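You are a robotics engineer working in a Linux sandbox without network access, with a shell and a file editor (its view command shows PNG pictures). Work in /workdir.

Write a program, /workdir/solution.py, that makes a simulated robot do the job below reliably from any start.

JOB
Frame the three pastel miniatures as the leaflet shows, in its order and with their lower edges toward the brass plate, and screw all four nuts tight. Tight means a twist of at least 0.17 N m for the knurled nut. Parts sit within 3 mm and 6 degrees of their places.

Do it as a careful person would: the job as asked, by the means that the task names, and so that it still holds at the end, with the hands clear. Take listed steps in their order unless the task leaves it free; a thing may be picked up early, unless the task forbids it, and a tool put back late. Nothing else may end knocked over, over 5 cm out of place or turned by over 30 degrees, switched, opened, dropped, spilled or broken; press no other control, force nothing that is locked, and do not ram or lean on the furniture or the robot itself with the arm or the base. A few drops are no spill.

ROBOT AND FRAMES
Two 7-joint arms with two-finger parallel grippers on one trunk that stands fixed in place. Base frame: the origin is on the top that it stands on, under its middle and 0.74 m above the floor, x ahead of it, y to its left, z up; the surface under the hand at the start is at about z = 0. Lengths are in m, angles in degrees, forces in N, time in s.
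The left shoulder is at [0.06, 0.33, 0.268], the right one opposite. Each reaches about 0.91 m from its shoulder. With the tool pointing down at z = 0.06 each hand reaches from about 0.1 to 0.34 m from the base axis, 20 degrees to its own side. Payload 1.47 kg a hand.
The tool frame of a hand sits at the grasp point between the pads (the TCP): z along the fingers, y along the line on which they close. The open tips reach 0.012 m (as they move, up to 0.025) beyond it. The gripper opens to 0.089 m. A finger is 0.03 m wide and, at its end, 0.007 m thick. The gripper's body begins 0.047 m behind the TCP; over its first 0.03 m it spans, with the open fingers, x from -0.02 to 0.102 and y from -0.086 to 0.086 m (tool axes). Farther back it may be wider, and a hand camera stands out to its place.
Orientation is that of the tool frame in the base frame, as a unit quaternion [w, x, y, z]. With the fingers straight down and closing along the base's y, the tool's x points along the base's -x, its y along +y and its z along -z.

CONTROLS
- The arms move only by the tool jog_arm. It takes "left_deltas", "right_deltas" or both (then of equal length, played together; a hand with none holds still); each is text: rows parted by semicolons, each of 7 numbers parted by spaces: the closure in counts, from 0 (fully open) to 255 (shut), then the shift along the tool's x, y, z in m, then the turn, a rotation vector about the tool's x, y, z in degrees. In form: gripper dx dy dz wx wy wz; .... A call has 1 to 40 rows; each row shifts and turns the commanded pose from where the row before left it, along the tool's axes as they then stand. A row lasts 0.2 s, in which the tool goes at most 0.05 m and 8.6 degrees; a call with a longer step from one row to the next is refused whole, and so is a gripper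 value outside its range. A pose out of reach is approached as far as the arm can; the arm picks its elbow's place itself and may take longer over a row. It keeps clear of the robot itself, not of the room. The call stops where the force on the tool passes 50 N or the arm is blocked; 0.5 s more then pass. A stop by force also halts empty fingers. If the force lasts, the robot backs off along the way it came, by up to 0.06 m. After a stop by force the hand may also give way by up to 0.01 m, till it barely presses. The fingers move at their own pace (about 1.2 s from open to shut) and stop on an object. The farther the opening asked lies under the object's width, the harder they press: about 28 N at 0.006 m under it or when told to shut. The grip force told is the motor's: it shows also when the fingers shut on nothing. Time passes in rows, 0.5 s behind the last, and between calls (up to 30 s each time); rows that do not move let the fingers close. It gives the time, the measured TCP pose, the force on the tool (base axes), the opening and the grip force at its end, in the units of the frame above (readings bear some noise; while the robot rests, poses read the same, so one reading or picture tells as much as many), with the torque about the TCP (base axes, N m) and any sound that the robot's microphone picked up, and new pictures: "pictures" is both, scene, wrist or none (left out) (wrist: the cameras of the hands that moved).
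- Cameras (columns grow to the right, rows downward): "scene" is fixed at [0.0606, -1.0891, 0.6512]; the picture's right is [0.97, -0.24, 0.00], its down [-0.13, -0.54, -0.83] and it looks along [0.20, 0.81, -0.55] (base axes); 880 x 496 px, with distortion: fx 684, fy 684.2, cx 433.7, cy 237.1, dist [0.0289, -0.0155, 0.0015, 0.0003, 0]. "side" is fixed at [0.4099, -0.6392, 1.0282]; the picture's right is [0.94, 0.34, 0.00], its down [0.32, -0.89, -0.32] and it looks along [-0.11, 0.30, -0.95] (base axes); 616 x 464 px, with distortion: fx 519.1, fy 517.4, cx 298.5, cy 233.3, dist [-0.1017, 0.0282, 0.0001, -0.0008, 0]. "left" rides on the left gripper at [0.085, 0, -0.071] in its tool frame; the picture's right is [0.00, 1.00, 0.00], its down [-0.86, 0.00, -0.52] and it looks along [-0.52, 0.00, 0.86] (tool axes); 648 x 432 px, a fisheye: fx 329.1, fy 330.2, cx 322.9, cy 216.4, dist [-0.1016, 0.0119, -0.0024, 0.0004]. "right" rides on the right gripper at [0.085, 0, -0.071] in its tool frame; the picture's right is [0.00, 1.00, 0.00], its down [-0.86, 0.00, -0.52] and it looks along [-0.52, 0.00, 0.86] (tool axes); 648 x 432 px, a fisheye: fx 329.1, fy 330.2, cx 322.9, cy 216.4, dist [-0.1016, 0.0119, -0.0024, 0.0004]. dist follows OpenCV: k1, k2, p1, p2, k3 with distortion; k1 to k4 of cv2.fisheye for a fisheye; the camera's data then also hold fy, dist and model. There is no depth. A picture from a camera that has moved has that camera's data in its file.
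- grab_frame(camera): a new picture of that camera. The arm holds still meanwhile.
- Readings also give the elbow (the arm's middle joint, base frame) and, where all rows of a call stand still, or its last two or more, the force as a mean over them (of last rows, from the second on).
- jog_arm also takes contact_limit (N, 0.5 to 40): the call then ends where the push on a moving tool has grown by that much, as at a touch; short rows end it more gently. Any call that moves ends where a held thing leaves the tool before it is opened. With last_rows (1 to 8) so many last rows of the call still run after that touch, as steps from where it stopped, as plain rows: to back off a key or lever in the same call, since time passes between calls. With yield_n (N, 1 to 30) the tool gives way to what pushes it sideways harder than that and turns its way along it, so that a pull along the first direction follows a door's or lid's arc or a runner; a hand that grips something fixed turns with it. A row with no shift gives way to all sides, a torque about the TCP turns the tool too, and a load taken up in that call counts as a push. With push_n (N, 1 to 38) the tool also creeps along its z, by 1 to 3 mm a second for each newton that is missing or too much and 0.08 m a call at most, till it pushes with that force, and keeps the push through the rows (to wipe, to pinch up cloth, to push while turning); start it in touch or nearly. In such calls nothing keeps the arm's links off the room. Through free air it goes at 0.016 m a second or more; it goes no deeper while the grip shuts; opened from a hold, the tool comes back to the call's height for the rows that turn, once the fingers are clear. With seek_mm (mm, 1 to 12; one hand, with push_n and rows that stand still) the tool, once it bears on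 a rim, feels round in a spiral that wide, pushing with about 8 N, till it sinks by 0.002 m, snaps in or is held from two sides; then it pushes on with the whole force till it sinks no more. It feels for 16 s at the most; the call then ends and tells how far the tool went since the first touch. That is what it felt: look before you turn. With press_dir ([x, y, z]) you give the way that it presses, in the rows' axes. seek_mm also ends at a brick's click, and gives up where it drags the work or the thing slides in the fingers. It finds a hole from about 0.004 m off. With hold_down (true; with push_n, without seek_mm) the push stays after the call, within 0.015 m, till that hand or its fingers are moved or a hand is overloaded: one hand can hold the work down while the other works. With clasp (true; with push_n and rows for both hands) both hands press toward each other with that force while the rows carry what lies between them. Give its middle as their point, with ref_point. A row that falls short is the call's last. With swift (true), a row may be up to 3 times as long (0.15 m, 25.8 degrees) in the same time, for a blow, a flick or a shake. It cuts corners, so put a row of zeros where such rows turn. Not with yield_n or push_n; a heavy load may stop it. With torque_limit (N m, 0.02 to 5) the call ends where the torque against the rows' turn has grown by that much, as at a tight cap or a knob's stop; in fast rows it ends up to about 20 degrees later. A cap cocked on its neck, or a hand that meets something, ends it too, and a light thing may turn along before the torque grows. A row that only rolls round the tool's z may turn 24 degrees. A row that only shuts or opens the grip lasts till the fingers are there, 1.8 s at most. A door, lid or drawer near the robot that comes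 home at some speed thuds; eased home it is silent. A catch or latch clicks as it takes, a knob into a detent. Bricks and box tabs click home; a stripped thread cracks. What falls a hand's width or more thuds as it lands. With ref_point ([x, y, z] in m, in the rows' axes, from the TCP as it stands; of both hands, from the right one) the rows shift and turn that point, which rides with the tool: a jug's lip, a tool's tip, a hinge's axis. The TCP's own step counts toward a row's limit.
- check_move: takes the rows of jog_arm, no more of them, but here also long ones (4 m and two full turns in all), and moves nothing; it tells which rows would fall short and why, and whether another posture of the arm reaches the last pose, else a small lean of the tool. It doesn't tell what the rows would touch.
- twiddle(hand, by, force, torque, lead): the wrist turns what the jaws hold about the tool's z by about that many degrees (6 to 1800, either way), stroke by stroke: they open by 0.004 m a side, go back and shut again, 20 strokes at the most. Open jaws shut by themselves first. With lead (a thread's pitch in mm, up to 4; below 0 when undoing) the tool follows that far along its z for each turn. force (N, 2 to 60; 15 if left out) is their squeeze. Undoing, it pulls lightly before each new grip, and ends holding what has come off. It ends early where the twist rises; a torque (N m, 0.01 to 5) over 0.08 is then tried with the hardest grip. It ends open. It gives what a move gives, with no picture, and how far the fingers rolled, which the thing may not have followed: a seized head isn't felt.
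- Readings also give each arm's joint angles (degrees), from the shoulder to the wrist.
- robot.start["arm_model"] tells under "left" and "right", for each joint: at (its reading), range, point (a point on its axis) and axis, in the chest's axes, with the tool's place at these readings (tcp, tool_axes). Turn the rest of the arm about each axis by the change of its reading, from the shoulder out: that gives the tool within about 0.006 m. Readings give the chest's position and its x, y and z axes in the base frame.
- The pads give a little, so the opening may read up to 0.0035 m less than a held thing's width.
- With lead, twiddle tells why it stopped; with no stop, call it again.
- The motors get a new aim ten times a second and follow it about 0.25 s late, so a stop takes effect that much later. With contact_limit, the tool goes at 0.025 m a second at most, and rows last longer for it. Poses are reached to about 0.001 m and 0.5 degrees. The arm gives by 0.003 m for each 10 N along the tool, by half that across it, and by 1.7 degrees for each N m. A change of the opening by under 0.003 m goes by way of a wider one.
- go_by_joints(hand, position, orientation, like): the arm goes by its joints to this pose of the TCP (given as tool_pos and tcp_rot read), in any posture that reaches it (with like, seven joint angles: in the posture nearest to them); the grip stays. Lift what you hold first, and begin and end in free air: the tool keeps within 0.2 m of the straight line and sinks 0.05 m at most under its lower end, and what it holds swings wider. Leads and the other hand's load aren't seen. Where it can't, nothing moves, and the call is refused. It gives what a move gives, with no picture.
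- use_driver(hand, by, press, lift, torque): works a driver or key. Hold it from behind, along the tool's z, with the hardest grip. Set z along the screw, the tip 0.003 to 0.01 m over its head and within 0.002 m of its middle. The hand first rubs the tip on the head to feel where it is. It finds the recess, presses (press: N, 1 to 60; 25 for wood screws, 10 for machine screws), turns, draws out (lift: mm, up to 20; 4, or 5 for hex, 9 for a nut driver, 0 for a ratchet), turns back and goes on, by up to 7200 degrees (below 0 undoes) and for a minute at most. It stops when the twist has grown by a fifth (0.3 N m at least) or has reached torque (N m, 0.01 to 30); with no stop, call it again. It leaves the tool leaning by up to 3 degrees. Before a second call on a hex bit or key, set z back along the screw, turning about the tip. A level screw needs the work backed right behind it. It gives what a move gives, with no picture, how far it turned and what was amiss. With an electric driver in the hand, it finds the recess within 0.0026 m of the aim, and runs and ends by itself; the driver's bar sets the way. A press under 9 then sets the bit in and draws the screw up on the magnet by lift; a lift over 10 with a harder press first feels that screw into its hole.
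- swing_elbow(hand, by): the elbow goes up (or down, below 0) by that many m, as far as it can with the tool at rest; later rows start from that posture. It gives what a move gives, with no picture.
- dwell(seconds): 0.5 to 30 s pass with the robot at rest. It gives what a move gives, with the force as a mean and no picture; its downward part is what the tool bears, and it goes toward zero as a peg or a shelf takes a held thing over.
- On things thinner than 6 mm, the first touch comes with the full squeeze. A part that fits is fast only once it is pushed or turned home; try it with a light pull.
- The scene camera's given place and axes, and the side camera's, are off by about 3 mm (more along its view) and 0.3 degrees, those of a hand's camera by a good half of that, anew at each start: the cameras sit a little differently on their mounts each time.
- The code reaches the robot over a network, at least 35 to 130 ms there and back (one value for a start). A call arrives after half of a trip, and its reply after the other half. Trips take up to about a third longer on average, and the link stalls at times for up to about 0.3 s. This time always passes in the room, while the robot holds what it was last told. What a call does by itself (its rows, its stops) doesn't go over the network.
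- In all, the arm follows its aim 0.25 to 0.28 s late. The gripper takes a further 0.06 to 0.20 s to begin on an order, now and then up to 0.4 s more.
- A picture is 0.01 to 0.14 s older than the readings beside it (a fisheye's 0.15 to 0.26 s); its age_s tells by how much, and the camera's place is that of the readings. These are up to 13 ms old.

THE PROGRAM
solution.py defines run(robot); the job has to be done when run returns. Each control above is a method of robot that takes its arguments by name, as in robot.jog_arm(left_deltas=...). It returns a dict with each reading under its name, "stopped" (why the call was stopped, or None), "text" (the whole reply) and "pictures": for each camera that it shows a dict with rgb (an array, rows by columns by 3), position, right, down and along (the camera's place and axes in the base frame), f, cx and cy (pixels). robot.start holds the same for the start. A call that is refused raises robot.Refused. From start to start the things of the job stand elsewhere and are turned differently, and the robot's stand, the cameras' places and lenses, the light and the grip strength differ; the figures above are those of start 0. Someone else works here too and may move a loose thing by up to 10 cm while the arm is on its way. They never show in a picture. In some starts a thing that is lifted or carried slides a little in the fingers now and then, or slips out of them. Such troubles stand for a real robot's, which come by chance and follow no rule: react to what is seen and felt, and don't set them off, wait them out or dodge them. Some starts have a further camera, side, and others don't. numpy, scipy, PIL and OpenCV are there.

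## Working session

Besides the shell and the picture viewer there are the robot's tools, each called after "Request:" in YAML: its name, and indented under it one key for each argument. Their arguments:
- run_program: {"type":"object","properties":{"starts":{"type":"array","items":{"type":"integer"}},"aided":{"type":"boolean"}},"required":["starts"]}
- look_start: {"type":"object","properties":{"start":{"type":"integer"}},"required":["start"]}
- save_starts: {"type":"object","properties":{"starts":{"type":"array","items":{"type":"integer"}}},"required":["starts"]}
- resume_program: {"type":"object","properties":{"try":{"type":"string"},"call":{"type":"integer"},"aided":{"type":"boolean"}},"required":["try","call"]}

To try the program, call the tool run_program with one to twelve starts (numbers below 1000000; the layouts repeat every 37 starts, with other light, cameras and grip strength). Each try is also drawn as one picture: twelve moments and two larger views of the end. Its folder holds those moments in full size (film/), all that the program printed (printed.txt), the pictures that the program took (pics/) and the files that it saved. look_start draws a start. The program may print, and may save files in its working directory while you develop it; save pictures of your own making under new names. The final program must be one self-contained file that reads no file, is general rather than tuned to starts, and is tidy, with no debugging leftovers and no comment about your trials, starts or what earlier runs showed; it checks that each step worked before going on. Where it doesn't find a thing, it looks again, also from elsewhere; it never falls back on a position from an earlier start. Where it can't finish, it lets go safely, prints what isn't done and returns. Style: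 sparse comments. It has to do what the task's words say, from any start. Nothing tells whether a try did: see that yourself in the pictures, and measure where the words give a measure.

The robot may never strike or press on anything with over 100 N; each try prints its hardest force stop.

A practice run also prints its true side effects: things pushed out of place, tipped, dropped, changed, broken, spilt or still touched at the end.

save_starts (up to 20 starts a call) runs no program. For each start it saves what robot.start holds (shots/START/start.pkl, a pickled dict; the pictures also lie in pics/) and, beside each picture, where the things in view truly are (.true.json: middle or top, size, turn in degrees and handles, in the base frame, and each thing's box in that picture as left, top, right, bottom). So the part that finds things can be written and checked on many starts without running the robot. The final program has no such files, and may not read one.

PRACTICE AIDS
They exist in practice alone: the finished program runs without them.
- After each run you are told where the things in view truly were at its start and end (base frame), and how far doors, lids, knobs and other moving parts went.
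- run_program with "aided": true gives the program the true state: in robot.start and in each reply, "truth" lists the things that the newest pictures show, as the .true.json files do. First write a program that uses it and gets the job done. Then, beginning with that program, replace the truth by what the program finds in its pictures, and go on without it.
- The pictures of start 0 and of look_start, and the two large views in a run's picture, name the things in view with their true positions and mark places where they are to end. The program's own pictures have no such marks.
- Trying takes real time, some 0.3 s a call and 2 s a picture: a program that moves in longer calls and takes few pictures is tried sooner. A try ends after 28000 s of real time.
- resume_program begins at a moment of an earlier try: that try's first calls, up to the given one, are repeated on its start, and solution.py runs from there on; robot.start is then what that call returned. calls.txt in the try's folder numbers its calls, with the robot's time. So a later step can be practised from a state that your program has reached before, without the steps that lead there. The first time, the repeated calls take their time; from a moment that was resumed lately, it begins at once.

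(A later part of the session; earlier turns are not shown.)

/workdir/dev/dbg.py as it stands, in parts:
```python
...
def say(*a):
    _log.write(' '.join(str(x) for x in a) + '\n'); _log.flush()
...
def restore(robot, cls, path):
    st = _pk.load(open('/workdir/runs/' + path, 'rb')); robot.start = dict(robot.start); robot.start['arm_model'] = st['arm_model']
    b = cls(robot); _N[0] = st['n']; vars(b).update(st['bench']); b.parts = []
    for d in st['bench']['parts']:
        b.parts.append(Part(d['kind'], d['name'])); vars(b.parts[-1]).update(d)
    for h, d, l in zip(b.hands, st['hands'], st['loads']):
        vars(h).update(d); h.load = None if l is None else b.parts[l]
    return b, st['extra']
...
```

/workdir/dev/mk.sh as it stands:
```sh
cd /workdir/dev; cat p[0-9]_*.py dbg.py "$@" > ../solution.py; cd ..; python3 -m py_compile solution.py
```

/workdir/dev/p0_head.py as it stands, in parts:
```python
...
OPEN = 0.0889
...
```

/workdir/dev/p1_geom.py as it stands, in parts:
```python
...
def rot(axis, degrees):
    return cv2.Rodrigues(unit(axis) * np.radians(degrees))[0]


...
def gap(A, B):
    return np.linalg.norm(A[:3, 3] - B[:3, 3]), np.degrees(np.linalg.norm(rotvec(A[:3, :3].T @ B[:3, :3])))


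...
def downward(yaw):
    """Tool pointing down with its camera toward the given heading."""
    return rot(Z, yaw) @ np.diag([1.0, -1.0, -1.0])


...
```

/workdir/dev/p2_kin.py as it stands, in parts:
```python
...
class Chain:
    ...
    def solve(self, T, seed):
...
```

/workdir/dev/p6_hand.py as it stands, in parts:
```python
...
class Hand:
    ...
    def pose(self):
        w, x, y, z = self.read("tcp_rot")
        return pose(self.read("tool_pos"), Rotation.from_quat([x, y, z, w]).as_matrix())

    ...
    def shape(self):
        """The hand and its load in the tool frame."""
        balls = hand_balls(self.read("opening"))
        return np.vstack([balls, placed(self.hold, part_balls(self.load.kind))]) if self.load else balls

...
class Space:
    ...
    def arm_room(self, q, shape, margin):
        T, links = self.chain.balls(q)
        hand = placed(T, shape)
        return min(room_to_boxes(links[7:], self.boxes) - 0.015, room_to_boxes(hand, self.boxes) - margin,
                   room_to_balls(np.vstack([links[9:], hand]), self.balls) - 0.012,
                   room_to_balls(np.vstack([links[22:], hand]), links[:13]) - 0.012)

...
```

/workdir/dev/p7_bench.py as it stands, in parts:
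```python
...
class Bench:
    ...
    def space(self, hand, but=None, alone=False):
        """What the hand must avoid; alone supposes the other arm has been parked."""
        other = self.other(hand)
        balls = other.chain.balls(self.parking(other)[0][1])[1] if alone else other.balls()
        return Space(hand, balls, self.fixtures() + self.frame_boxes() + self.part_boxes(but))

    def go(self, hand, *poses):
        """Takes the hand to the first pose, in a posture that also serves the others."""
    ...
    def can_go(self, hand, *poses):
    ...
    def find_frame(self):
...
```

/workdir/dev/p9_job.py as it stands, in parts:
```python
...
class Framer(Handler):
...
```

```bash
cd /workdir; for s in 0 1 5 4; do echo == $s; grep -v "^    [lr] \|^    view" runs/010_start$s/log.txt | cut -c1-210 | sed 's/array(//g; s/np.float64//g' | awk '{printf "%s | ", $0} /^inserted|^TROUBLE|^CHECK/{print ""}' | sed -E 's/\(([0-9]\.[0-9]{4})[0-9e-]*\)/\1/g; s/([0-9]\.[0-9]{4})[0-9]+/\1/g; s/ +/ /g' | cut -c1-420; done
```

```text
== 0
10 parts | CHECKPOINT 52 surveyed | 
PART sunset [ 0.1833 -0.234 0.0164] tilt 7 | locate sunset 0.83 (0.0004, 0.4377) | locate sunset 0.77 (0.0001, 0.2428) | TROUBLE the right hand fell short | 
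PART sunset [ 0.1835 -0.2343 0.0162] tilt 7 | locate sunset 0.89 (0.0003, 0.1867) | locate sunset 0.82 (0.0002, 0.4728) | TROUBLE the right hand fell short | 
PART sunset [ 0.1837 -0.2344 0.0163] tilt 7 | locate sunset 0.83 (0.0002, 0.6916) | locate sunset 0.81 (0.0002, 0.1542) | TROUBLE the right hand fell short | 
PART birch [ 0.252 -0.145 0.021] tilt 0 | locate birch 0.83 (0.0003, 0.2577) | locate birch 0.83 (0.0002, 0.0093) | took right 0 0.5 True | inserted, short 0.0033 | 
PART moonlight [ 0.288 -0.25 0.021] tilt 0 | locate moonlight 0.91 (0.0001, 0.0307) | locate moonlight 0.91 (0.0001, 0.0239) | took right 0 0.5 True | inserted, short 0.0033 | 
PART bar [ 0.444 -0.559 0.023] tilt 0 | locate bar 0.89 (0.0005, 0.5886) | locate bar 0.81 (0.0002, 0.0782) | took right 0 0.5 True | inserted, short 0.0031 | 
PART bar [ 0.265 -0.446 0.023] tilt 0 | locate bar 0.81 (0.0003, 0.2494) | locate bar 0.79 (0.0002, 0.0905) | took right 0 0.5 True | inserted, short 0.0027 | 
CHECKPOINT 206 bars done | 
pane left 35 | CHECKPOINT 225 pane held | 
CHECKPOINT 234 pane over | 
True [{'name': 'acrylic pane', 'centre': [0.429, -0.228, 0.112], 'size': [0.26, 0.12, 0.004], 'yaw': 113.0, 'tilt': 12, 'foot_top_z': [0.087, 0.137]}] [ 0.4298 -0.2493 0.114 ] | True [{'name': 'acrylic pane', 'centre': [0.429, -0.228, 0.112], 'size': [0.26, 0.12, 0.004], 'yaw': 113.0, 'tilt': 12, 'foot_top_z': [0.087, 0.137]}] [ 0.4298 -0.2493 0.114 ] | True [{'name': 'acrylic pane', 'centre': [0.429, -0.228, 0.112],
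== 1
10 parts | CHECKPOINT 53 surveyed | 
PART sunset [ 0.173 -0.099 0.011] tilt 0 | locate sunset 0.87 (0.0003, 0.0978) | locate sunset 0.80 (0.0001, 0.0217) | took left 0 0.5 True | inserted, short 0.0034 | 
PART birch [0.315 0.2 0.021] tilt 0 | locate birch 0.85 (0.0001, 0.0078) | locate birch 0.84 (0.0001, 0.0842) | took left 0 0.5 True | inserted, short 0.0032 | 
PART moonlight [0.1863 0.13 0.0164] tilt 7 | locate moonlight 0.90 (0.0011, 0.2540) | locate moonlight 0.90 (0.0002, 0.0364) | took left 0 0.5 True | inserted, short 0.0033 | 
PART bar [ 0.397 -0.07 0.023] tilt 0 | locate bar 0.78 (0.0005, 0.2307) | locate bar 0.76 (0.0002, 0.0906) | took left 0 0.5 True | TROUBLE the bar does not go into its seat | 
PART bar [ 0.3967 -0.0698 0.023 ] tilt 0 | locate bar 0.00 (2.0176, 2.1778) | TROUBLE no hand can get at the bar | 
PART bar [ 0.5251 -0.149 0.0226] tilt 10 | TROUBLE no hand can get at the bar | 
PART bar [ 0.5251 -0.149 0.0226] tilt 10 | TROUBLE no hand can get at the bar | 
PART bar [ 0.5251 -0.149 0.0226] tilt 10 | TROUBLE no hand can get at the bar | 
PART bar [ 0.5251 -0.149 0.0226] tilt 10 | TROUBLE no hand can get at the bar | 
CHECKPOINT 194 bars done | 
pane left -35 | CHECKPOINT 212 pane held | 
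 !! l go_by_joints go_by_joints was refused: it found no way there; nothing moved swing<go<run<<module> o 0.004 [0.0157 0.6654 0.2656] | CHECKPOINT 218 pane over | 
True [{'name': 'acrylic pane', 'centre': [0.436, 0.147, 0.11], 'size': [0.26, 0.12, 0.004], 'yaw': 91.0, 'tilt': 13, 'foot_top_z': [0.095, 0.125]}] [0.4296 0.1483 0.1138] | True [{'name': 'acrylic pane', 'centre': [0.436, 0.147, 0.11], 'size': [0.26, 0.12, 0.004], 'yaw': 91.0, 'tilt': 13, 'foot_top_z': [0.095, 0.125]}] [0.4295 0.1484 0.1138] | True [{'name': 'acrylic pane', 'centre': [0.436, 0.147, 0.11], 'size': [0.
== 5
10 parts | CHECKPOINT 52 surveyed | 
PART sunset [ 0.3105 -0.3245 0.0169] tilt 7 | locate sunset 0.76 (0.0005, 0.8808) | locate sunset 0.77 (0.0001, 0.3356) | !! r jog_arm the sunset slipped out of the fingers follow<move<take<run o 0.0439 [ 0.3091 -0.3257 0.1104] | TROUBLE the sunset slipped out of the fingers | 
PART sunset [ 0.3102 -0.325 0.0168] tilt 7 | locate sunset 0.60 (0.0037, 0.9024) | locate sunset 0.75 (0.0036, 0.9166) | locate sunset 0.80 (0.0003, 0.4757) | locate sunset 0.70 (0.0003, 0.3952) | took right 0 0.5 True | !! r go_by_joints the sunset slipped out of the fingers swing<go<line_up<insert o 0.044 [ 0.5025 -0.1726 0.1064] | TROUBLE the sunset slipped out of the fingers | 
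PART sunset [ 0.3071 -0.3315 0.0164] tilt 7 | locate sunset 0.01 (0.0012, 0.4375) | TROUBLE no hand can get at the sunset | 
PART birch [ 0.342 -0.183 0.021] tilt 0 | locate birch 0.78 (0.0007, 0.3656) | locate birch 0.73 (0.0001, 0.0511) | took right 0 1.3 True | inserted, short 0.0044 | 
PART moonlight [ 0.456 -0.36 0.021] tilt 0 | locate moonlight 0.90 (0.0001, 0.3673) | locate moonlight 0.92 (0.0001, 0.0324) | took right 0 0.5 True | inserted, short 0.0 | 
PART bar [ 0.805 -0.407 0.023] tilt 0 | locate bar 0.83 (0.0004, 0.3783) | locate bar 0.77 (0.0001, 0.0577) | took right 15 1.7 True | TROUBLE the bar does not go into its seat | 
PART bar [ 0.8047 -0.4076 0.023 ] tilt 0 | locate bar 0.02 (0.0018, 0.0139) | TROUBLE no hand can get at the bar | 
PART bar [ 0.735 -0.401 0.023] tilt 0 | TROUBLE no hand can get at the bar | 
PART bar [ 0.735 -0.401 0.023] tilt 0 | TROUBLE no hand can get at the bar | 
PART bar [ 0.735 -0.401 0.023] tilt 0 | TROUBLE no hand can get at the bar | 
== 4
10 parts | CHECKPOINT 57 surveyed | 
PART sunset [ 0.209 -0.291 0.021] tilt 0 | locate sunset 0.82 (0.0004, 0.2312) | locate sunset 0.84 (7.4576, 0.0027) | took right 0 0.5 True | !! r go_by_joints go_by_joints was refused: it found no way there; nothing moved swing<go<line_up<insert o 0.0539 [ 0.2092 -0.2913 0.1111] | !! r go_by_joints go_by_joints was refused: it found no way there; nothing moved swing<go<line_up<insert o 0.0539 [ 0.2092 -0.2913 0.111
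PART sunset [ 0.2086 -0.2909 0.021 ] tilt 0 | locate sunset 0.83 (0.0008, 0.4884) | locate sunset 0.86 (0.0001, 0.0241) | took right 0 0.5 True | !! r go_by_joints go_by_joints was refused: it found no way there; nothing moved swing<go<line_up<insert o 0.054 [ 0.2096 -0.2919 0.1108] | !! r go_by_joints go_by_joints was refused: it found no way there; nothing moved swing<go<line_up<insert o 0.054 [ 0.2096 -0.2919 0.11
PART sunset [ 0.2095 -0.2912 0.021 ] tilt 0 | locate sunset 0.84 (0.0001, 0.0251) | locate sunset 0.80 (0.0001, 0.0209) | took right 0 0.5 True | !! r go_by_joints go_by_joints was refused: it found no way there; nothing moved swing<go<line_up<insert o 0.054 [ 0.2093 -0.2912 0.1114] | !! r go_by_joints go_by_joints was refused: it found no way there; nothing moved swing<go<line_up<insert o 0.054 [ 0.2093 -0.2912 0.11
PART birch [ 0.047 -0.488 0.011] tilt 0 | locate birch 0.86 (0.0004, 0.5654) | locate birch 0.82 (0.0001, 0.0161) | took right 0 0.5 True | !! r go_by_joints go_by_joints was refused: it found no way there; nothing moved swing<go<line_up<insert o 0.054 [ 0.2155 -0.4888 0.1159] | !! r go_by_joints go_by_joints was refused: it found no way there; nothing moved swing<go<line_up<insert o 0.054 [ 0.2155 -0.4888 0.1159] | 
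PART birch [ 0.0472 -0.4882 0.011 ] tilt 0 | locate birch 0.00 (0.0001, 0.0358) | locate birch 0.82 (0.0004, 0.4516) | locate birch 0.85 (5.9259, 0.0395) | took right 0 0.5 True | inserted, short 0.0029 | 
PART moonlight [ 0.201 -0.195 0.021] tilt 0 | locate moonlight 0.92 (0.0004, 0.1098) | locate moonlight 0.91 (7.8951, 0.0183) | took right 0 1.4 True | !! r go_by_joints go_by_joints was refused: it found no way there; nothing moved swing<go<line_up<insert o 0.0538 [ 0.266 -0.2095 0.1214] | !! r go_by_joints go_by_joints was refused: it found no way there; nothing moved swing<go<line_up<insert o 0.0538 [ 0.266 -0.209
PART moonlight [ 0.2014 -0.195 0.021 ] tilt 0 | locate moonlight 0.02 (0.0008, 0.0972) | TROUBLE no hand can get at the moonlight | 
PART moonlight [ 0.2194 -0.2141 0.022 ] tilt 90 | TROUBLE no hand can get at the moonlight | 
PART bar [ 0.067 -0.177 0.013] tilt 0 | locate bar 0.87 (0.0004, 0.2674) | locate bar 0.85 (4.3453, 0.1083) | took right 0 0.5 True | !! r go_by_joints go_by_joints was refused: it found no way there; nothing moved swing<go<line_up<insert o 0.0179 [ 0.0672 -0.1778 0.114 ] | !! r go_by_joints go_by_joints was refused: it found no way there; nothing moved swing<go<line_up<insert o 0.0179 [ 0.2087 -0.1416 0.1191] | TROU
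PART bar [ 0.0672 -0.1774 0.013 ] tilt 0 | locate bar 0.00 ((0.0), (0.0)) | TROUBLE no hand can get at the bar | 
PART bar [ 0.2377 -0.1248 0.019 ] tilt 90 | TROUBLE no hand can get at the bar | 
PART bar [ 0.242 -0.625 0.023] tilt 0 | locate bar 0.84 (0.0005, 0.1945) | locate bar 0.85 (0.0001, 0.0200) | took right 0 0.5 True | inserted, short 0.0027 | 
CHECKPOINT 256 bars done | 
pane left 35 | CHECKPOINT 275 pane held | 
```

```bash
cd /workdir && cat > dev/lg.sh <<'E'
# lg.sh run pattern before after
grep -m${5:-1} -B$3 -A$4 -- "$2" /workdir/runs/$1/log.txt | sed -E "s/\{\"(left|right) joints allow[^}]*\}//; s/ +/ /g; s/<run<<module>|<run//; s/np.float64//g; s/([0-9]\.[0-9]{4})[0-9]+/\1/g" | cut -c1-${W:-200}
E
sh dev/lg.sh 010_start0 "fell short" 8 0; echo; sh dev/lg.sh 010_start0 "bars done" 0 34 | grep -v view | tail -22;  echo; sh dev/lg.sh 010_start1 "does not go" 27 0 | grep -v view
```

```text
 r jog #60 85s [ 0.2088 -0.1959 0.1259] o0.0759 F [-0.3, -0.5, 0.0] follow<move<sidestep<take
 view 17 r look<take
 locate sunset 0.83 ((0.0004), (0.4377))
 r jog #63 88s [ 0.1813 -0.2386 0.0604] o0.0759 F [0.0, -0.4, 0.1] follow<move<take
 view 18 r look<take
 locate sunset 0.77 ((0.0001), (0.2428))
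 r jog #66 90s [ 0.182 -0.237 0.058] o0.0759 F [0.1, -0.3, -0.3] follow<take
 r jog #67 93s [ 0.1795 -0.2342 0.0404] o0.0759 F [0.7, -0.5, 0.3] feel<take
TROUBLE the right hand fell short

 l jog #219 279s [0.3628 0.0165 0.2299] o0.0560 F [0.3, 0.5, 0.1] follow<open<take_pane
 l go_ #220 281s [0.389 0.108 0.1577] o0.0560 F [0.2, -0.2, 0.1] [ 5 16 0 125 52 87 124] swing<go<take_pane
 l jog #221 282s [0.3892 0.1071 0.0742] o0.0560 F [0.6, 0.1, -0.4] follow<move<take_pane
 l jog #222 288s [0.3677 0.0759 0.0562] o0.0560 F [-0.8, -0.4, 0.1] feel<take_pane
 l jog #223 294s [0.3755 0.0836 0.0692] o0.0122 F [1.4, -0.1, -1.4] follow<take_pane
 l jog #224 296s [0.3755 0.0836 0.069 ] o0.0038 F [-0.6, -0.5, 1.5] follow<open<take_pane
 l jog #225 298s [0.3747 0.0835 0.1485] o0.0038 F [-0.8, 0.2, -2.0] follow<move<take_pane
pane left 35
CHECKPOINT 225 pane held
 l go_ #226 306s [0.3744 0.0838 0.2086] o0.0038 F [0.1, 0.2, -1.5] [ 2 17 3 123 58 99 134] swing<go
 l go_ #227 308s [0.2635 0.1711 0.1218] o0.0038 F [0.4, 0.4, -1.3] [ 15 28 11 116 11 105 111] swing<go
 l go_ #228 310s [0.3588 0.2259 0.1028] o0.0038 F [-0.7, 0.3, -2.2] [ 30 39 15 108 -36 112 87] swing<go
 l go_ #229 312s [0.4649 0.063 0.1521] o0.0038 F [0.3, 0.4, -1.1] [ 41 28 23 122 -82 94 67] swing<go
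 l go_ #230 313s [ 0.2909 -0.149 0.2012] o0.0038 F [-0.8, -0.5, -1.0] [ 46 4 33 144 -128 59 70] swing<go
 l go_ #231 315s [ 0.368 -0.2477 0.1846] o0.0038 F [0.6, -0.1, -1.3] [ 45 26 29 120 -136 59 63] swing<go
 l go_ #232 316s [ 0.3676 -0.2469 0.1256] o0.0038 F [0.9, 0.5, -1.7] [ 47 34 27 119 -141 65 67] swing<go
CHECKPOINT 234 pane over
 l jog #235 318s [ 0.3677 -0.2468 0.1251] o0.0038 F [-1.0, -0.1, -1.6] follow<move
 r go_ #236 320s [ 0.2546 -0.6654 0.2572] o0.0228 F [0.7, 0.8, -0.5] [-57 -17 -3 129 -1 67 70] swing<go<can_go<look_at
 r go_ #237 323s [ 0.4729 -0.3269 0.2308] o0.0228 F [0.0, -0.1, -0.5] [ 0 -11 1 128 0 63 139] swing<go<can_go<look_at
True [{'name': 'acrylic pane', 'centre': [0.429, -0.228, 0.112], 'size': [0.26, 0.12, 0.004], 'yaw': 113.0, 'tilt': 12, 'foot_top_z': [0.087, 0.137]}] [ 0.4298 -0.2493 0.114 ]
 r go_ #240 326s [ 0.4566 -0.2366 0.2972] o0.0228 F [0.6, -0.9, 0.0] [ 12 -14 1 120 0 74 136] swing<go<can_go<look_at

 locate bar 0.76 ((0.0002), (0.0906))
 l jog #145 191s [ 0.3972 -0.0691 0.0656] o0.0398 F [-0.3, -0.5, 0.5] follow<take
 l jog #146 194s [ 0.3979 -0.0703 0.04 ] o0.0398 F [0.1, -0.2, -0.7] feel<take
 l jog #147 196s [ 0.3979 -0.0703 0.0401] o0.0181 F [0.7, 0.7, 0.0] follow<open<take
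 l jog #148 198s [ 0.3964 -0.0704 0.1135] o0.0181 F [0.0, -0.5, 0.5] follow<move<take
took left 0 0.5 True
 l go_ #149 201s [0.4281 0.2695 0.1094] o0.0181 F [0.4, -0.3, 0.4] [ 11 -7 -2 146 0 41 10] swing<go<line_up<insert
 l jog #152 203s [0.4288 0.2672 0.0923] o0.0181 F [0.8, -0.1, 0.0] follow<move<line_up<insert
 l jog #155 205s [0.4286 0.2681 0.0835] o0.0181 F [-0.2, -0.1, -0.6] follow<move<line_up<insert
 l jog #156 207s [0.4287 0.2681 0.0783] o0.0181 F [-0.5, 0.2, 0.2] TOUCH feel<insert
 l jog #157 208s [0.4286 0.2684 0.1106] o0.0181 F [-0.3, 0.7, -1.1] follow<move<insert
 l go_ #158 209s [0.4286 0.2684 0.1103] o0.0181 F [0.5, 0.6, 0.5] [ 11 -8 -2 147 0 40 10] swing<go<line_up<insert
 l jog #161 211s [0.4285 0.2684 0.0923] o0.0181 F [-0.3, 0.5, 0.2] follow<move<line_up<insert
 l jog #164 213s [0.4283 0.2674 0.084 ] o0.0181 F [0.1, 0.5, 0.0] follow<move<line_up<insert
 l jog #165 215s [0.4284 0.2682 0.0783] o0.0181 F [0.0, -0.2, 0.0] TOUCH feel<insert
 l jog #166 217s [0.4278 0.2689 0.1107] o0.0181 F [-0.1, 0.4, -0.2] follow<move<insert
 l go_ #167 217s [0.4286 0.2679 0.1107] o0.0181 F [1.0, -0.1, -0.1] [ 11 -8 -2 147 0 40 10] swing<go<line_up<insert
 l jog #170 220s [0.4285 0.2673 0.094 ] o0.0181 F [0.6, 0.7, 0.3] follow<move<line_up<insert
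 l jog #173 222s [0.4288 0.2674 0.0849] o0.0181 F [0.8, -0.5, -1.1] follow<move<line_up<insert
 l jog #174 224s [0.4283 0.2684 0.078 ] o0.0181 F [-0.4, -0.2, 0.2] TOUCH feel<insert
 l jog #175 226s [0.4288 0.2687 0.1114] o0.0181 F [0.5, 0.6, -0.3] follow<move<insert
TROUBLE the bar does not go into its seat
```

```bash
cd /workdir && grep "#67 " runs/010_start0/log.txt | cut -c1-400; W=170 sh dev/lg.sh 010_start4 "PART" 0 400 | grep "go_\|!!\|PART\|TROU" | sed 's/go_by_joints go_by_joints was refused: it found no way there; nothing moved/REFUSED/; s/o0.* F \[[^]]*\]//; s/swing<go<//' | uniq -c | sed -n '1,5p;18,62p'; W=170 sh dev/lg.sh 010_start1 "pane held" 0 9 | sed 's/o0.* F \[[^]]*\]//'
```

```text
    r jog #67 93s [ 0.1795 -0.2342  0.0404] o0.0759 F [0.7, -0.5, 0.3]    feel<take<run<<module>
      1 PART sunset [ 0.209 -0.291 0.021] tilt 0
      1  r go_ #59 84s [ 0.1262 -0.6814 0.275 ]  [-69 -45 4 158 -43 45 -69] can_go<reach_for
      1  r go_ #60 87s [ 0.3753 -0.6026 0.2847]  [-48 -38 8 159 -86 16 -2] can_go<reach_for
      1  r go_ #61 89s [ 0.4064 -0.3376 0.1783]  [ -31 -31 14 160 -123 -15 60] can_go<reach_for
      1  r go_ #62 91s [ 0.2085 -0.2915 0.1164]  [ -8 -24 16 159 -171 -44 134] can_go<reach_for
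      1  r go_ #111 156s [ 0.4094 -0.637 0.4995]  [-36 -26 -4 156 1 -49 145] can_go<reach_for
      1  r go_ #112 159s [-0.0033 -0.7279 0.2856]  [-54 -23 -11 158 85 -45 154] can_go<reach_for
      1  r go_ #113 161s [ 0.0475 -0.488 0.1061]  [-70 -21 -18 159 170 -41 161] can_go<reach_for
      1  r go_ #126 178s [ 0.2155 -0.4888 0.1159]  [-48 -7 15 147 169 -42 96] line_up<insert
      2  !! r REFUSED line_up<insert o 0.054 [ 0.2155 -0.4888 0.1159]
      1 TROUBLE go_by_joints was refused: it found no way there; nothing moved
      1 PART birch [ 0.0472 -0.4882 0.011 ] tilt 0
      1  r go_ #130 185s [ 0.047 -0.4879 0.106 ]  [-70 -21 -18 159 170 -41 162] can_go<reach_for
      1  r go_ #137 191s [-0.0229 -0.6652 0.1429]  [-61 -24 -28 157 123 -18 133] can_go<reach_for
      1  r go_ #138 193s [ 0.1549 -0.7211 0.2014]  [-49 -32 -26 162 73 6 122] can_go<reach_for
      1  r go_ #139 195s [ 0.2832 -0.5833 0.1801]  [-38 -40 -25 167 26 31 106] can_go<reach_for
      1  r go_ #140 197s [ 0.2128 -0.4932 0.1161]  [-25 -49 -26 172 -24 56 93] can_go<reach_for
      1  r go_ #153 214s [ 0.3323 -0.2494 0.1056]  [ 16 -25 0 163 0 42 17] line_up<insert
      1 PART moonlight [ 0.201 -0.195 0.021] tilt 0
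      1  r go_ #167 230s [ 0.4161 -0.1027 0.2038]  [ 8 -25 18 158 -80 2 9] can_go<reach_for
      1  r go_ #168 233s [ 0.19 -0.1987 0.1155]  [ 0 -20 36 154 -164 -44 4] can_go<reach_for
      1  r go_ #181 250s [ 0.266 -0.2095 0.1214]  [ -21 -8 47 142 -171 -44 100] line_up<insert
      2  !! r REFUSED line_up<insert o 0.0538 [ 0.266 -0.2095 0.1214]
      1 TROUBLE go_by_joints was refused: it found no way there; nothing moved
      1 PART moonlight [ 0.2014 -0.195 0.021 ] tilt 0
      1  r go_ #185 257s [ 0.1906 -0.1983 0.1156]  [ 1 -20 36 154 -164 -44 5] can_go<reach_for
      1 TROUBLE no hand can get at the moonlight
      1 PART moonlight [ 0.2194 -0.2141 0.022 ] tilt 90
      1 TROUBLE no hand can get at the moonlight
      1 PART bar [ 0.067 -0.177 0.013] tilt 0
      1  r go_ #196 275s [0.0378 0.1014 0.4464]  [ 32 -27 22 141 -81 -63 -26] can_go<reach_for
      1  r go_ #197 277s [0.2339 0.0843 0.6039]  [ 59 -26 8 148 3 -56 -65] can_go<reach_for
      1  r go_ #198 280s [ 0.3479 -0.0422 0.3334]  [ 81 -24 -1 154 86 -48 -103] can_go<reach_for
      1  r go_ #199 282s [ 0.0674 -0.1778 0.1088]  [ 112 -23 -18 160 170 -42 -142] can_go<reach_for
      1  !! r REFUSED line_up<insert o 0.0179 [ 0.0672 -0.1778 0.114 ]
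      1  r go_ #212 300s [ 0.2087 -0.1416 0.1191]  [101 -8 -46 142 172 -43 -62] line_up<insert
      1  !! r REFUSED line_up<insert o 0.0179 [ 0.2087 -0.1416 0.1191]
      1 TROUBLE go_by_joints was refused: it found no way there; nothing moved
      1 PART bar [ 0.0672 -0.1774 0.013 ] tilt 0
      1  r go_ #216 307s [ 0.0662 -0.1777 0.1091]  [ 112 -23 -18 160 170 -42 -142] can_go<reach_for
      1 TROUBLE no hand can get at the bar
      1 PART bar [ 0.2377 -0.1248 0.019 ] tilt 90
      1 TROUBLE no hand can get at the bar
      1 PART bar [ 0.242 -0.625 0.023] tilt 0
      1  r go_ #227 324s [ 0.3328 -0.0984 0.2551]  [ 75 -25 -8 144 131 -39 -60] can_go<reach_for
      1  r go_ #228 327s [ 0.5263 -0.2475 0.2988]  [ 29 -21 -4 146 88 -11 12] can_go<reach_for
      1  r go_ #229 329s [ 0.5083 -0.4673 0.2311]  [-15 -18 -2 149 43 16 86] can_go<reach_for
      1  r go_ #230 331s [ 0.2418 -0.6251 0.1194]  [-59 -14 0 151 0 43 158] can_go<reach_for
      1  r go_ #243 349s [ 0.3946 -0.3942 0.1108]  [-11 -14 0 152 0 41 98] line_up<insert
      1  r go_ #244 351s [ 0.3276 -0.1308 0.1093]  [ 35 -15 2 154 1 41 36] line_up<insert
CHECKPOINT 212 pane held
 l go_ #213 291s [0.3724 0.4816 0.2097]  [-66 5 1 138 59 96 -67] swing<go
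 l go_ #214 293s [0.0157 0.6654 0.2656]  [ -91 38 -14 78 7 143 -101] swing<go
 !! l go_by_joints go_by_joints was refused: it found no way there; nothing moved swing<go o 0.004 [0.0157 0.6654 0.2656]
 l go_ #215 295s [0.2808 0.5449 0.1861]  [ -23 28 6 112 -34 117 -108] swing<go
 l go_ #216 297s [0.3667 0.147 0.125 ]  [ 44 17 27 145 -75 93 -114] swing<go
 view 48 l look
CHECKPOINT 218 pane over
 l jog #219 299s [0.3667 0.1469 0.125 ]  follow<move
 r go_ #220 301s [ 0.145 -0.7325 0.2817]  [-76 -13 -2 122 -1 71 35] swing<go<can_go<look_at
```

View /workdir/runs/010_start0/film.png

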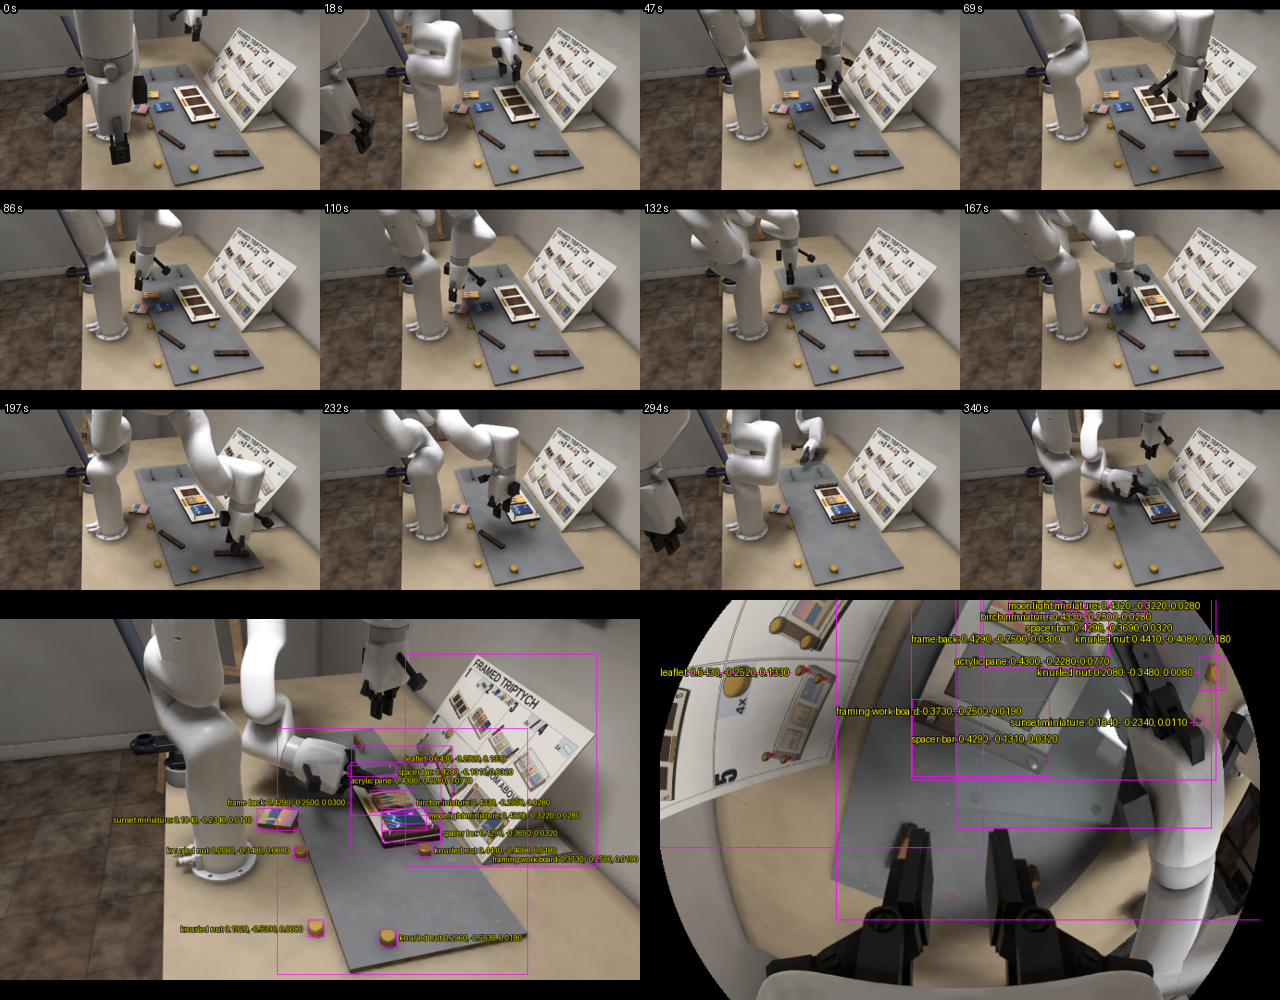

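```bash
cd /workdir && cat > dev/e9.py <<'E'
def run(robot):
    b,_=restore(robot,Framer,'010_start0/state_52.pkl'); h=b.right; h.aim=h.pose; h.asked=0.076
    say(np.degrees(h.joints))
    goal=h.aim@pose([0,0,0.026])
    rows='; '.join(h.rows(h.aim,goal,h.asked,0.002))
    say(b.robot.check_move(right_deltas=rows)['text'][:1500])
    r=b.robot.jog_arm(right_deltas=rows,contact_limit=4); say(r['text'][:1500])
E
sh dev/mk.sh e9.py
```

```text
(no output)
```

Request:
resume_program:
  try: "010_start0"
  call: 66

```text
start 0: the program ran to its end; ended at 94 s after 2 calls; force stops 0; side effects: none; picture: runs/011_start0/film.png
truly, at the start (base frame, m): sunset miniature middle [0.184, -0.234, 0.011], turned -121.0 degrees; birch miniature middle [0.252, -0.145, 0.016], turned -100.0 degrees; moonlight miniature middle [0.288, -0.25, 0.016], turned -90.0 degrees; spacer bar middle [0.444, -0.559, 0.017], turned -103.0 degrees; spacer bar middle [0.265, -0.446, 0.017], turned 31.0 degrees; acrylic pane middle [0.373, 0.025, 0.04], turned 0.0 degrees; knurled nut middle [0.441, -0.408, 0.018], turned -7.0 degrees; knurled nut middle [0.208, -0.348, 0.008], turned 40.0 degrees; knurled nut middle [0.192, -0.539, 0.008], turned -121.0 degrees; knurled nut middle [0.296, -0.593, 0.018], turned -168.0 degrees; frame back middle [0.428, -0.25, 0.03], turned -90.0 degrees; leaflet middle [0.643, -0.252, 0.133], turned -92.0 degrees; framing work board middle [0.373, -0.25, 0.019], turned -90.0 degrees
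truly, at the end (base frame, m): sunset miniature middle [0.184, -0.234, 0.011], turned -121.0 degrees; birch miniature middle [0.252, -0.145, 0.016], turned -100.0 degrees; moonlight miniature middle [0.288, -0.25, 0.016], turned -90.0 degrees; spacer bar middle [0.444, -0.559, 0.017], turned -103.0 degrees; spacer bar middle [0.265, -0.446, 0.017], turned 31.0 degrees; acrylic pane middle [0.373, 0.025, 0.04], turned 0.0 degrees; knurled nut middle [0.441, -0.408, 0.018], turned -7.0 degrees; knurled nut middle [0.208, -0.348, 0.008], turned 40.0 degrees; knurled nut middle [0.192, -0.539, 0.008], turned -121.0 degrees; knurled nut middle [0.296, -0.593, 0.018], turned -168.0 degrees; framing work board middle [0.373, -0.25, 0.019], turned -90.0 degrees; frame back middle [0.428, -0.25, 0.03], turned -90.0 degrees
```

```bash
cd /workdir && cat $(ls -d runs/* | tail -1)/log.txt | cut -c1-600; sed -n 56,59p runs/010_start0/log.txt | cut -c1-200
```

```text
[   4.4   -8.4    9.5  162.  -160.2  -32.1 -153. ]
every row is in reach
time: 93.6
left_tool_pos: [0.3366, 0.5613, 0.2802]
left_tcp_rot: [-0.001, 0.939, 0.343, -0.001]
left_ft_force: [-0.7, 0.8, 0.8]
left_wrist_torque: [0.02, -0.02, 0.02]
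left_opening: 0.0888
left_gripper_force: 0.0
left_joint angles: [-38.4, -22.8, -1.2, 130.6, -0.6, 72.2, 0.8]
left_elbow: [0.0078, 0.291, 0.5586]
right_tool_pos: [0.179, -0.2339, 0.0404]
right_tcp_rot: [-0.051, 0.961, -0.263, -0.07]
right_ft_force: [-0.9, 0.0, -0.3]
right_wrist_torque: [0.01, 0.01, 0.0]
right_opening: 0.0761
right_gripper_force: 0.1
right_joint angles: [5.0, -4.5, 9.3, 162.8, -158.4, -27.4, -154.9]
right_elbow: [0.0879, -0.3196, 0.564]
right joints allow a turn about the tool's z of: [0.0, -20.0]
chest position: [0.0, -0.0, 0.2681]
chest axes: [[1.0, 0.0, 0.0], [0.0, 1.0, 0.0], [0.0, 0.0, 1.0]]
    r jog #69 95s [ 0.1792 -0.2343  0.1012] o0.0861 F [-0.3, 0.1, -0.2]    follow<move<run<<module>
PART sunset [ 0.1835 -0.2343  0.0162] tilt 7
    r jog #70 97s [ 0.1787 -0.2345  0.1008] o0.0761 F [0.7, 0.5, 0.2]    follow<open<reach_for<take
    r go_ #71 98s [ 0.1836 -0.2394  0.112 ] o0.0761 F [0.5, 0.7, 1.0] [  17  -19   -1  159 -167  -44 -143]   swing<go<can_go<reach_for
```

```bash
cd /workdir && cat > dev/e9.py <<'E'
def run(robot):
    b=Framer(robot); b.find_frame(); h=b.right; S=h.chain.shoulder*[1,1,0]
    def jog(T):
        r=b.robot.jog_arm(right_deltas='; '.join(h.rows(h.aim,T,OPEN,0.02))); h.readings.update(r)
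        d=gap(T,h.pose); h.aim=T if d[0]<0.003 else h.pose
        return '%.4f %.1f'%d,np.degrees(h.joints).round().astype(int),[v[:90] for k,v in r.items() if 'reach' in k]
    for yaw,lean,tang in ((0,0,0),(90,0,0),(0,15,0),(0,30,0),(90,30,0),(0,0,30),(90,0,30)):
        a=-85; out=rot(Z,a)@X
        R=rot(out,tang)@rot(np.cross(Z,out),lean)@downward(a+yaw)
        P=lambda r,z:pose(S+r*out+z*Z,R)
        if not b.can_go(h,P(0.28,0.12)): continue
        jog(P(0.28,0.05)); say('case',yaw,lean,tang)
        for r in (0.24,0.22,0.2,0.18,0.16,0.14,0.12):
            q=h.chain.solve(P(r,0.05),h.joints); room=q is not None and '%.3f'%b.space(h).arm_room(q,h.shape(),-1)
            res=jog(P(r,0.05)); say('  ',r,*res,'mine',q is not None and np.degrees(q).round().astype(int),room)
            if float(res[0].split()[0])>0.004: break
        jog(P(0.28,0.12))
    b.go(h,pose(S+0.4*out+0.1*Z,downward(a+120))); say('roll')
    for y in (140,150,160,170,180,190): say(y,*jog(pose(S+0.4*out+0.1*Z,downward(a+y))))
    b.go(h,pose(S+0.6*out+0.06*Z,downward(a))); say('far')
    for r in (0.66,0.69,0.71,0.72,0.73,0.74): say(r,*jog(pose(S+r*out+0.06*Z,downward(a))))
E
sh dev/mk.sh e9.py
```

```text
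(no output)
```

Request:
run_program:
  starts: [1]
  aided: true

```text
start 1: the program ran to its end; ended at 114 s after 80 calls; force stops 0; side effects: none; picture: runs/012_start1/film.png
truly, at the start (base frame, m): sunset miniature middle [0.173, -0.099, 0.006], turned -179.0 degrees; birch miniature middle [0.315, 0.2, 0.016], turned 178.0 degrees; moonlight miniature middle [0.187, 0.13, 0.011], turned -76.0 degrees; spacer bar middle [0.397, -0.07, 0.017], turned -39.0 degrees; spacer bar middle [0.524, -0.149, 0.016], turned -103.0 degrees; acrylic pane middle [0.373, 0.425, 0.04], turned 0.0 degrees; knurled nut middle [0.189, 0.001, 0.008], turned -73.0 degrees; knurled nut middle [0.408, -0.196, 0.018], turned -78.0 degrees; knurled nut middle [0.355, -0.211, 0.018], turned -29.0 degrees; knurled nut middle [0.297, -0.071, 0.018], turned 36.0 degrees; frame back middle [0.428, 0.15, 0.03], turned -90.0 degrees; framing work board middle [0.373, 0.15, 0.019], turned -90.0 degrees; leaflet middle [0.652, 0.167, 0.133], turned -90.0 degrees
truly, at the end (base frame, m): sunset miniature middle [0.173, -0.099, 0.006], turned -179.0 degrees; birch miniature middle [0.315, 0.2, 0.016], turned 178.0 degrees; moonlight miniature middle [0.187, 0.13, 0.011], turned -76.0 degrees; spacer bar middle [0.397, -0.07, 0.017], turned -39.0 degrees; spacer bar middle [0.524, -0.149, 0.016], turned -103.0 degrees; acrylic pane middle [0.373, 0.425, 0.04], turned 0.0 degrees; knurled nut middle [0.189, 0.001, 0.008], turned -73.0 degrees; knurled nut middle [0.408, -0.196, 0.018], turned -78.0 degrees; knurled nut middle [0.355, -0.211, 0.018], turned -29.0 degrees; knurled nut middle [0.297, -0.071, 0.018], turned 36.0 degrees; frame back middle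 [0.428, 0.15, 0.03], turned -90.0 degrees; framing work board middle [0.373, 0.15, 0.019], turned -90.0 degrees; leaflet middle [0.652, 0.167, 0.133], turned -90.0 degrees
```

```bash
cd /workdir && cat $(ls -d runs/* | tail -1)/log.txt | grep -v "^    r" | sed 's/ \+/ /g' | cut -c1-170
```

```text
case 0 0 0
 0.24 0.0010 0.3 [-83 -24 -3 175 -2 30 2] [] mine [-83 -24 -3 175 -2 29 1] 0.043
 0.22 0.0014 0.2 [-83 -30 -2 178 -2 32 2] [] mine False False
 0.2 0.0009 0.2 [-66 -40 -32 181 -33 39 20] [] mine False False
 0.18 0.0010 0.2 [-46 -70 -67 181 -67 70 40] [] mine False False
 0.16 0.0149 0.3 [-43 -86 -75 181 -75 86 43] ['row 1 (row 1: joint 4 at its end (1 is at the shoulder); short by 0.005 m and 0.0 degrees)'] mine False False
case 90 0 0
 0.24 0.0008 0.2 [-82 -24 -5 175 -4 30 -88] [] mine [-82 -24 -4 175 -3 29 -88] 0.043
 0.22 0.0008 0.2 [-82 -30 -5 178 -4 32 -87] [] mine False False
 0.2 0.0016 0.2 [-65 -41 -34 181 -34 40 -69] [] mine False False
 0.18 0.0010 0.5 [-46 -71 -68 181 -68 71 -50] [] mine False False
 0.16 0.0145 0.3 [-42 -87 -76 181 -75 87 -46] ['row 1 (row 1: joint 4 at its end (1 is at the shoulder); short by 0.005 m and 0.0 degrees)'] mine False False
case 0 15 0
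 0.24 0.0006 0.3 [-84 -12 0 162 0 45 0] [] mine [-85 -12 0 162 0 45 0] 0.092
 0.22 0.0010 0.2 [-84 -16 -1 166 0 45 0] [] mine [-85 -16 -1 165 0 45 0] 0.082
 0.2 0.0018 0.2 [-84 -21 -1 170 -1 46 0] [] mine [-84 -20 -1 169 0 46 0] 0.067
 0.18 0.0013 0.2 [-86 -26 1 173 0 48 0] [] mine [-84 -26 -1 173 -1 48 0] 0.050
 0.16 0.0001 0.3 [-86 -32 1 177 1 50 0] [] mine [-86 -31 1 177 1 50 0] 0.031
 0.14 0.0017 0.3 [-85 -39 1 181 0 53 0] [] mine False False
 0.12 0.0009 0.3 [-49 -64 -59 181 -50 76 34] [] mine False False
case 0 30 0
 0.24 0.0011 0.2 [-79 1 -6 149 0 60 0] [] mine [-79 1 -6 149 0 60 0] 0.131
 0.22 0.0011 0.2 [-79 -2 -6 153 0 59 0] [] mine [-79 -2 -6 153 0 59 0] 0.122
 0.2 0.0011 0.2 [-79 -6 -7 157 -1 58 0] [] mine [-79 -5 -6 157 -1 59 1] 0.112
 0.18 0.0011 0.3 [-78 -9 -7 161 -1 58 1] [] mine [-79 -9 -7 160 -1 59 1] 0.101
 0.16 0.0016 0.2 [-83 -13 -2 165 0 58 0] [] mine [-79 -13 -7 164 -2 59 1] 0.083
 0.14 0.0015 0.2 [-82 -17 -3 168 -1 59 1] [] mine [-83 -17 -2 168 -1 59 1] 0.064
 0.12 0.0009 0.2 [-83 -22 -3 172 -1 60 1] [] mine [-83 -22 -3 172 -1 60 1] 0.045
case 90 30 0
 0.24 0.0005 0.1 [-82 1 -3 149 0 60 -90] [] mine [-82 1 -3 149 0 60 -90] 0.124
 0.22 0.0003 0.1 [-81 -2 -4 153 0 59 -90] [] mine [-82 -2 -3 153 0 59 -90] 0.104
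 0.2 0.0005 0.1 [-81 -5 -4 157 0 59 -90] [] mine [-82 -5 -4 157 0 59 -90] 0.084
 0.18 0.0008 0.2 [-81 -9 -4 161 -1 58 -90] [] mine [-81 -9 -4 161 -1 59 -89] 0.064
 0.16 0.0006 0.1 [-81 -13 -4 164 -1 58 -89] [] mine [-81 -13 -4 164 -1 59 -89] 0.045
 0.14 0.0015 0.1 [-81 -17 -4 168 -1 59 -89] [] mine [-81 -17 -4 168 -1 59 -89] 0.025
 0.12 0.0015 0.1 [-81 -22 -5 172 -2 60 -88] [] mine [-81 -22 -4 172 -2 60 -89] 0.005
case 0 0 30
 0.24 0.0008 0.2 [-101 -14 -4 167 40 45 -53] [] mine [-102 -13 -3 167 40 45 -53] 0.059
 0.22 0.0014 0.1 [-102 -17 -5 170 38 46 -53] [] mine [-103 -17 -5 170 38 46 -53] 0.043
 0.2 0.0014 0.2 [-106 -22 -4 174 36 47 -54] [] mine [-104 -22 -6 174 35 47 -53] 0.026
 0.18 0.0009 0.1 [-108 -26 -4 177 33 49 -53] [] mine [-114 -27 2 177 36 51 -56] 0.010
 0.16 0.0011 0.2 [-108 -32 -10 180 27 51 -51] [] mine [-156 -42 48 177 58 72 -74] -0.026
 0.14 0.0208 0.3 [-108 -32 -10 180 27 51 -51] ["row 1 (row 1: the arm would meet the robot's body; short by 0.011 m and 0.0 degrees)"] mine False False
case 90 0 30
 0.24 0.0005 0.3 [-100 -13 -5 167 40 45 -143] [] mine [-101 -13 -4 167 40 45 -143] 0.059
 0.22 0.0008 0.2 [-101 -17 -6 170 38 46 -143] [] mine [-102 -17 -6 170 38 46 -143] 0.043
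 0.2 0.0004 0.2 [-105 -22 -4 174 36 47 -144] [] mine [-103 -22 -7 174 35 47 -143] 0.026
 0.18 0.0008 0.2 [-108 -27 -5 177 33 49 -143] [] mine [-113 -27 1 177 36 51 -145] 0.010
 0.16 0.0008 0.3 [-107 -33 -11 181 26 50 -141] [] mine [-156 -42 49 177 58 72 -164] -0.027
 0.14 0.0181 0.2 [-108 -34 -11 181 25 51 -140] ["row 1 (row 1: the arm would meet the robot's body; short by 0.007 m and 0.0 degrees)"] mine False False
roll
140 0.0003 0.1 [ -89 -1 4 142 0 39 -140] []
150 0.0002 0.1 [ -89 -1 4 142 0 39 -150] []
160 0.0003 0.2 [ -88 -1 3 142 0 39 -160] []
170 0.0002 0.2 [ -88 -1 3 142 0 39 -170] []
180 0.0008 0.3 [ 5 -34 -88 139 -45 52 -147] []
190 0.0009 0.3 [ 5 -36 -88 139 -48 54 -155] []
far
0.66 0.0005 0.2 [-84 48 -2 74 2 58 -1] []
0.69 0.0013 0.2 [-84 56 -2 60 2 64 -1] []
0.71 0.0008 0.2 [-84 64 -2 46 2 70 -1] []
0.72 0.0006 0.2 [-84 70 -2 34 2 76 0] []
0.73 0.0061 0.2 [-85 75 -2 26 2 79 0] ['row 1 (row 1: the arm is stretched; short by 0.007 m and 0.0 degrees)']
0.74 0.0164 0.1 [-85 75 -2 26 2 79 0] ['row 1 (row 1: the arm is stretched; short by 0.016 m and 0.0 degrees)']
```

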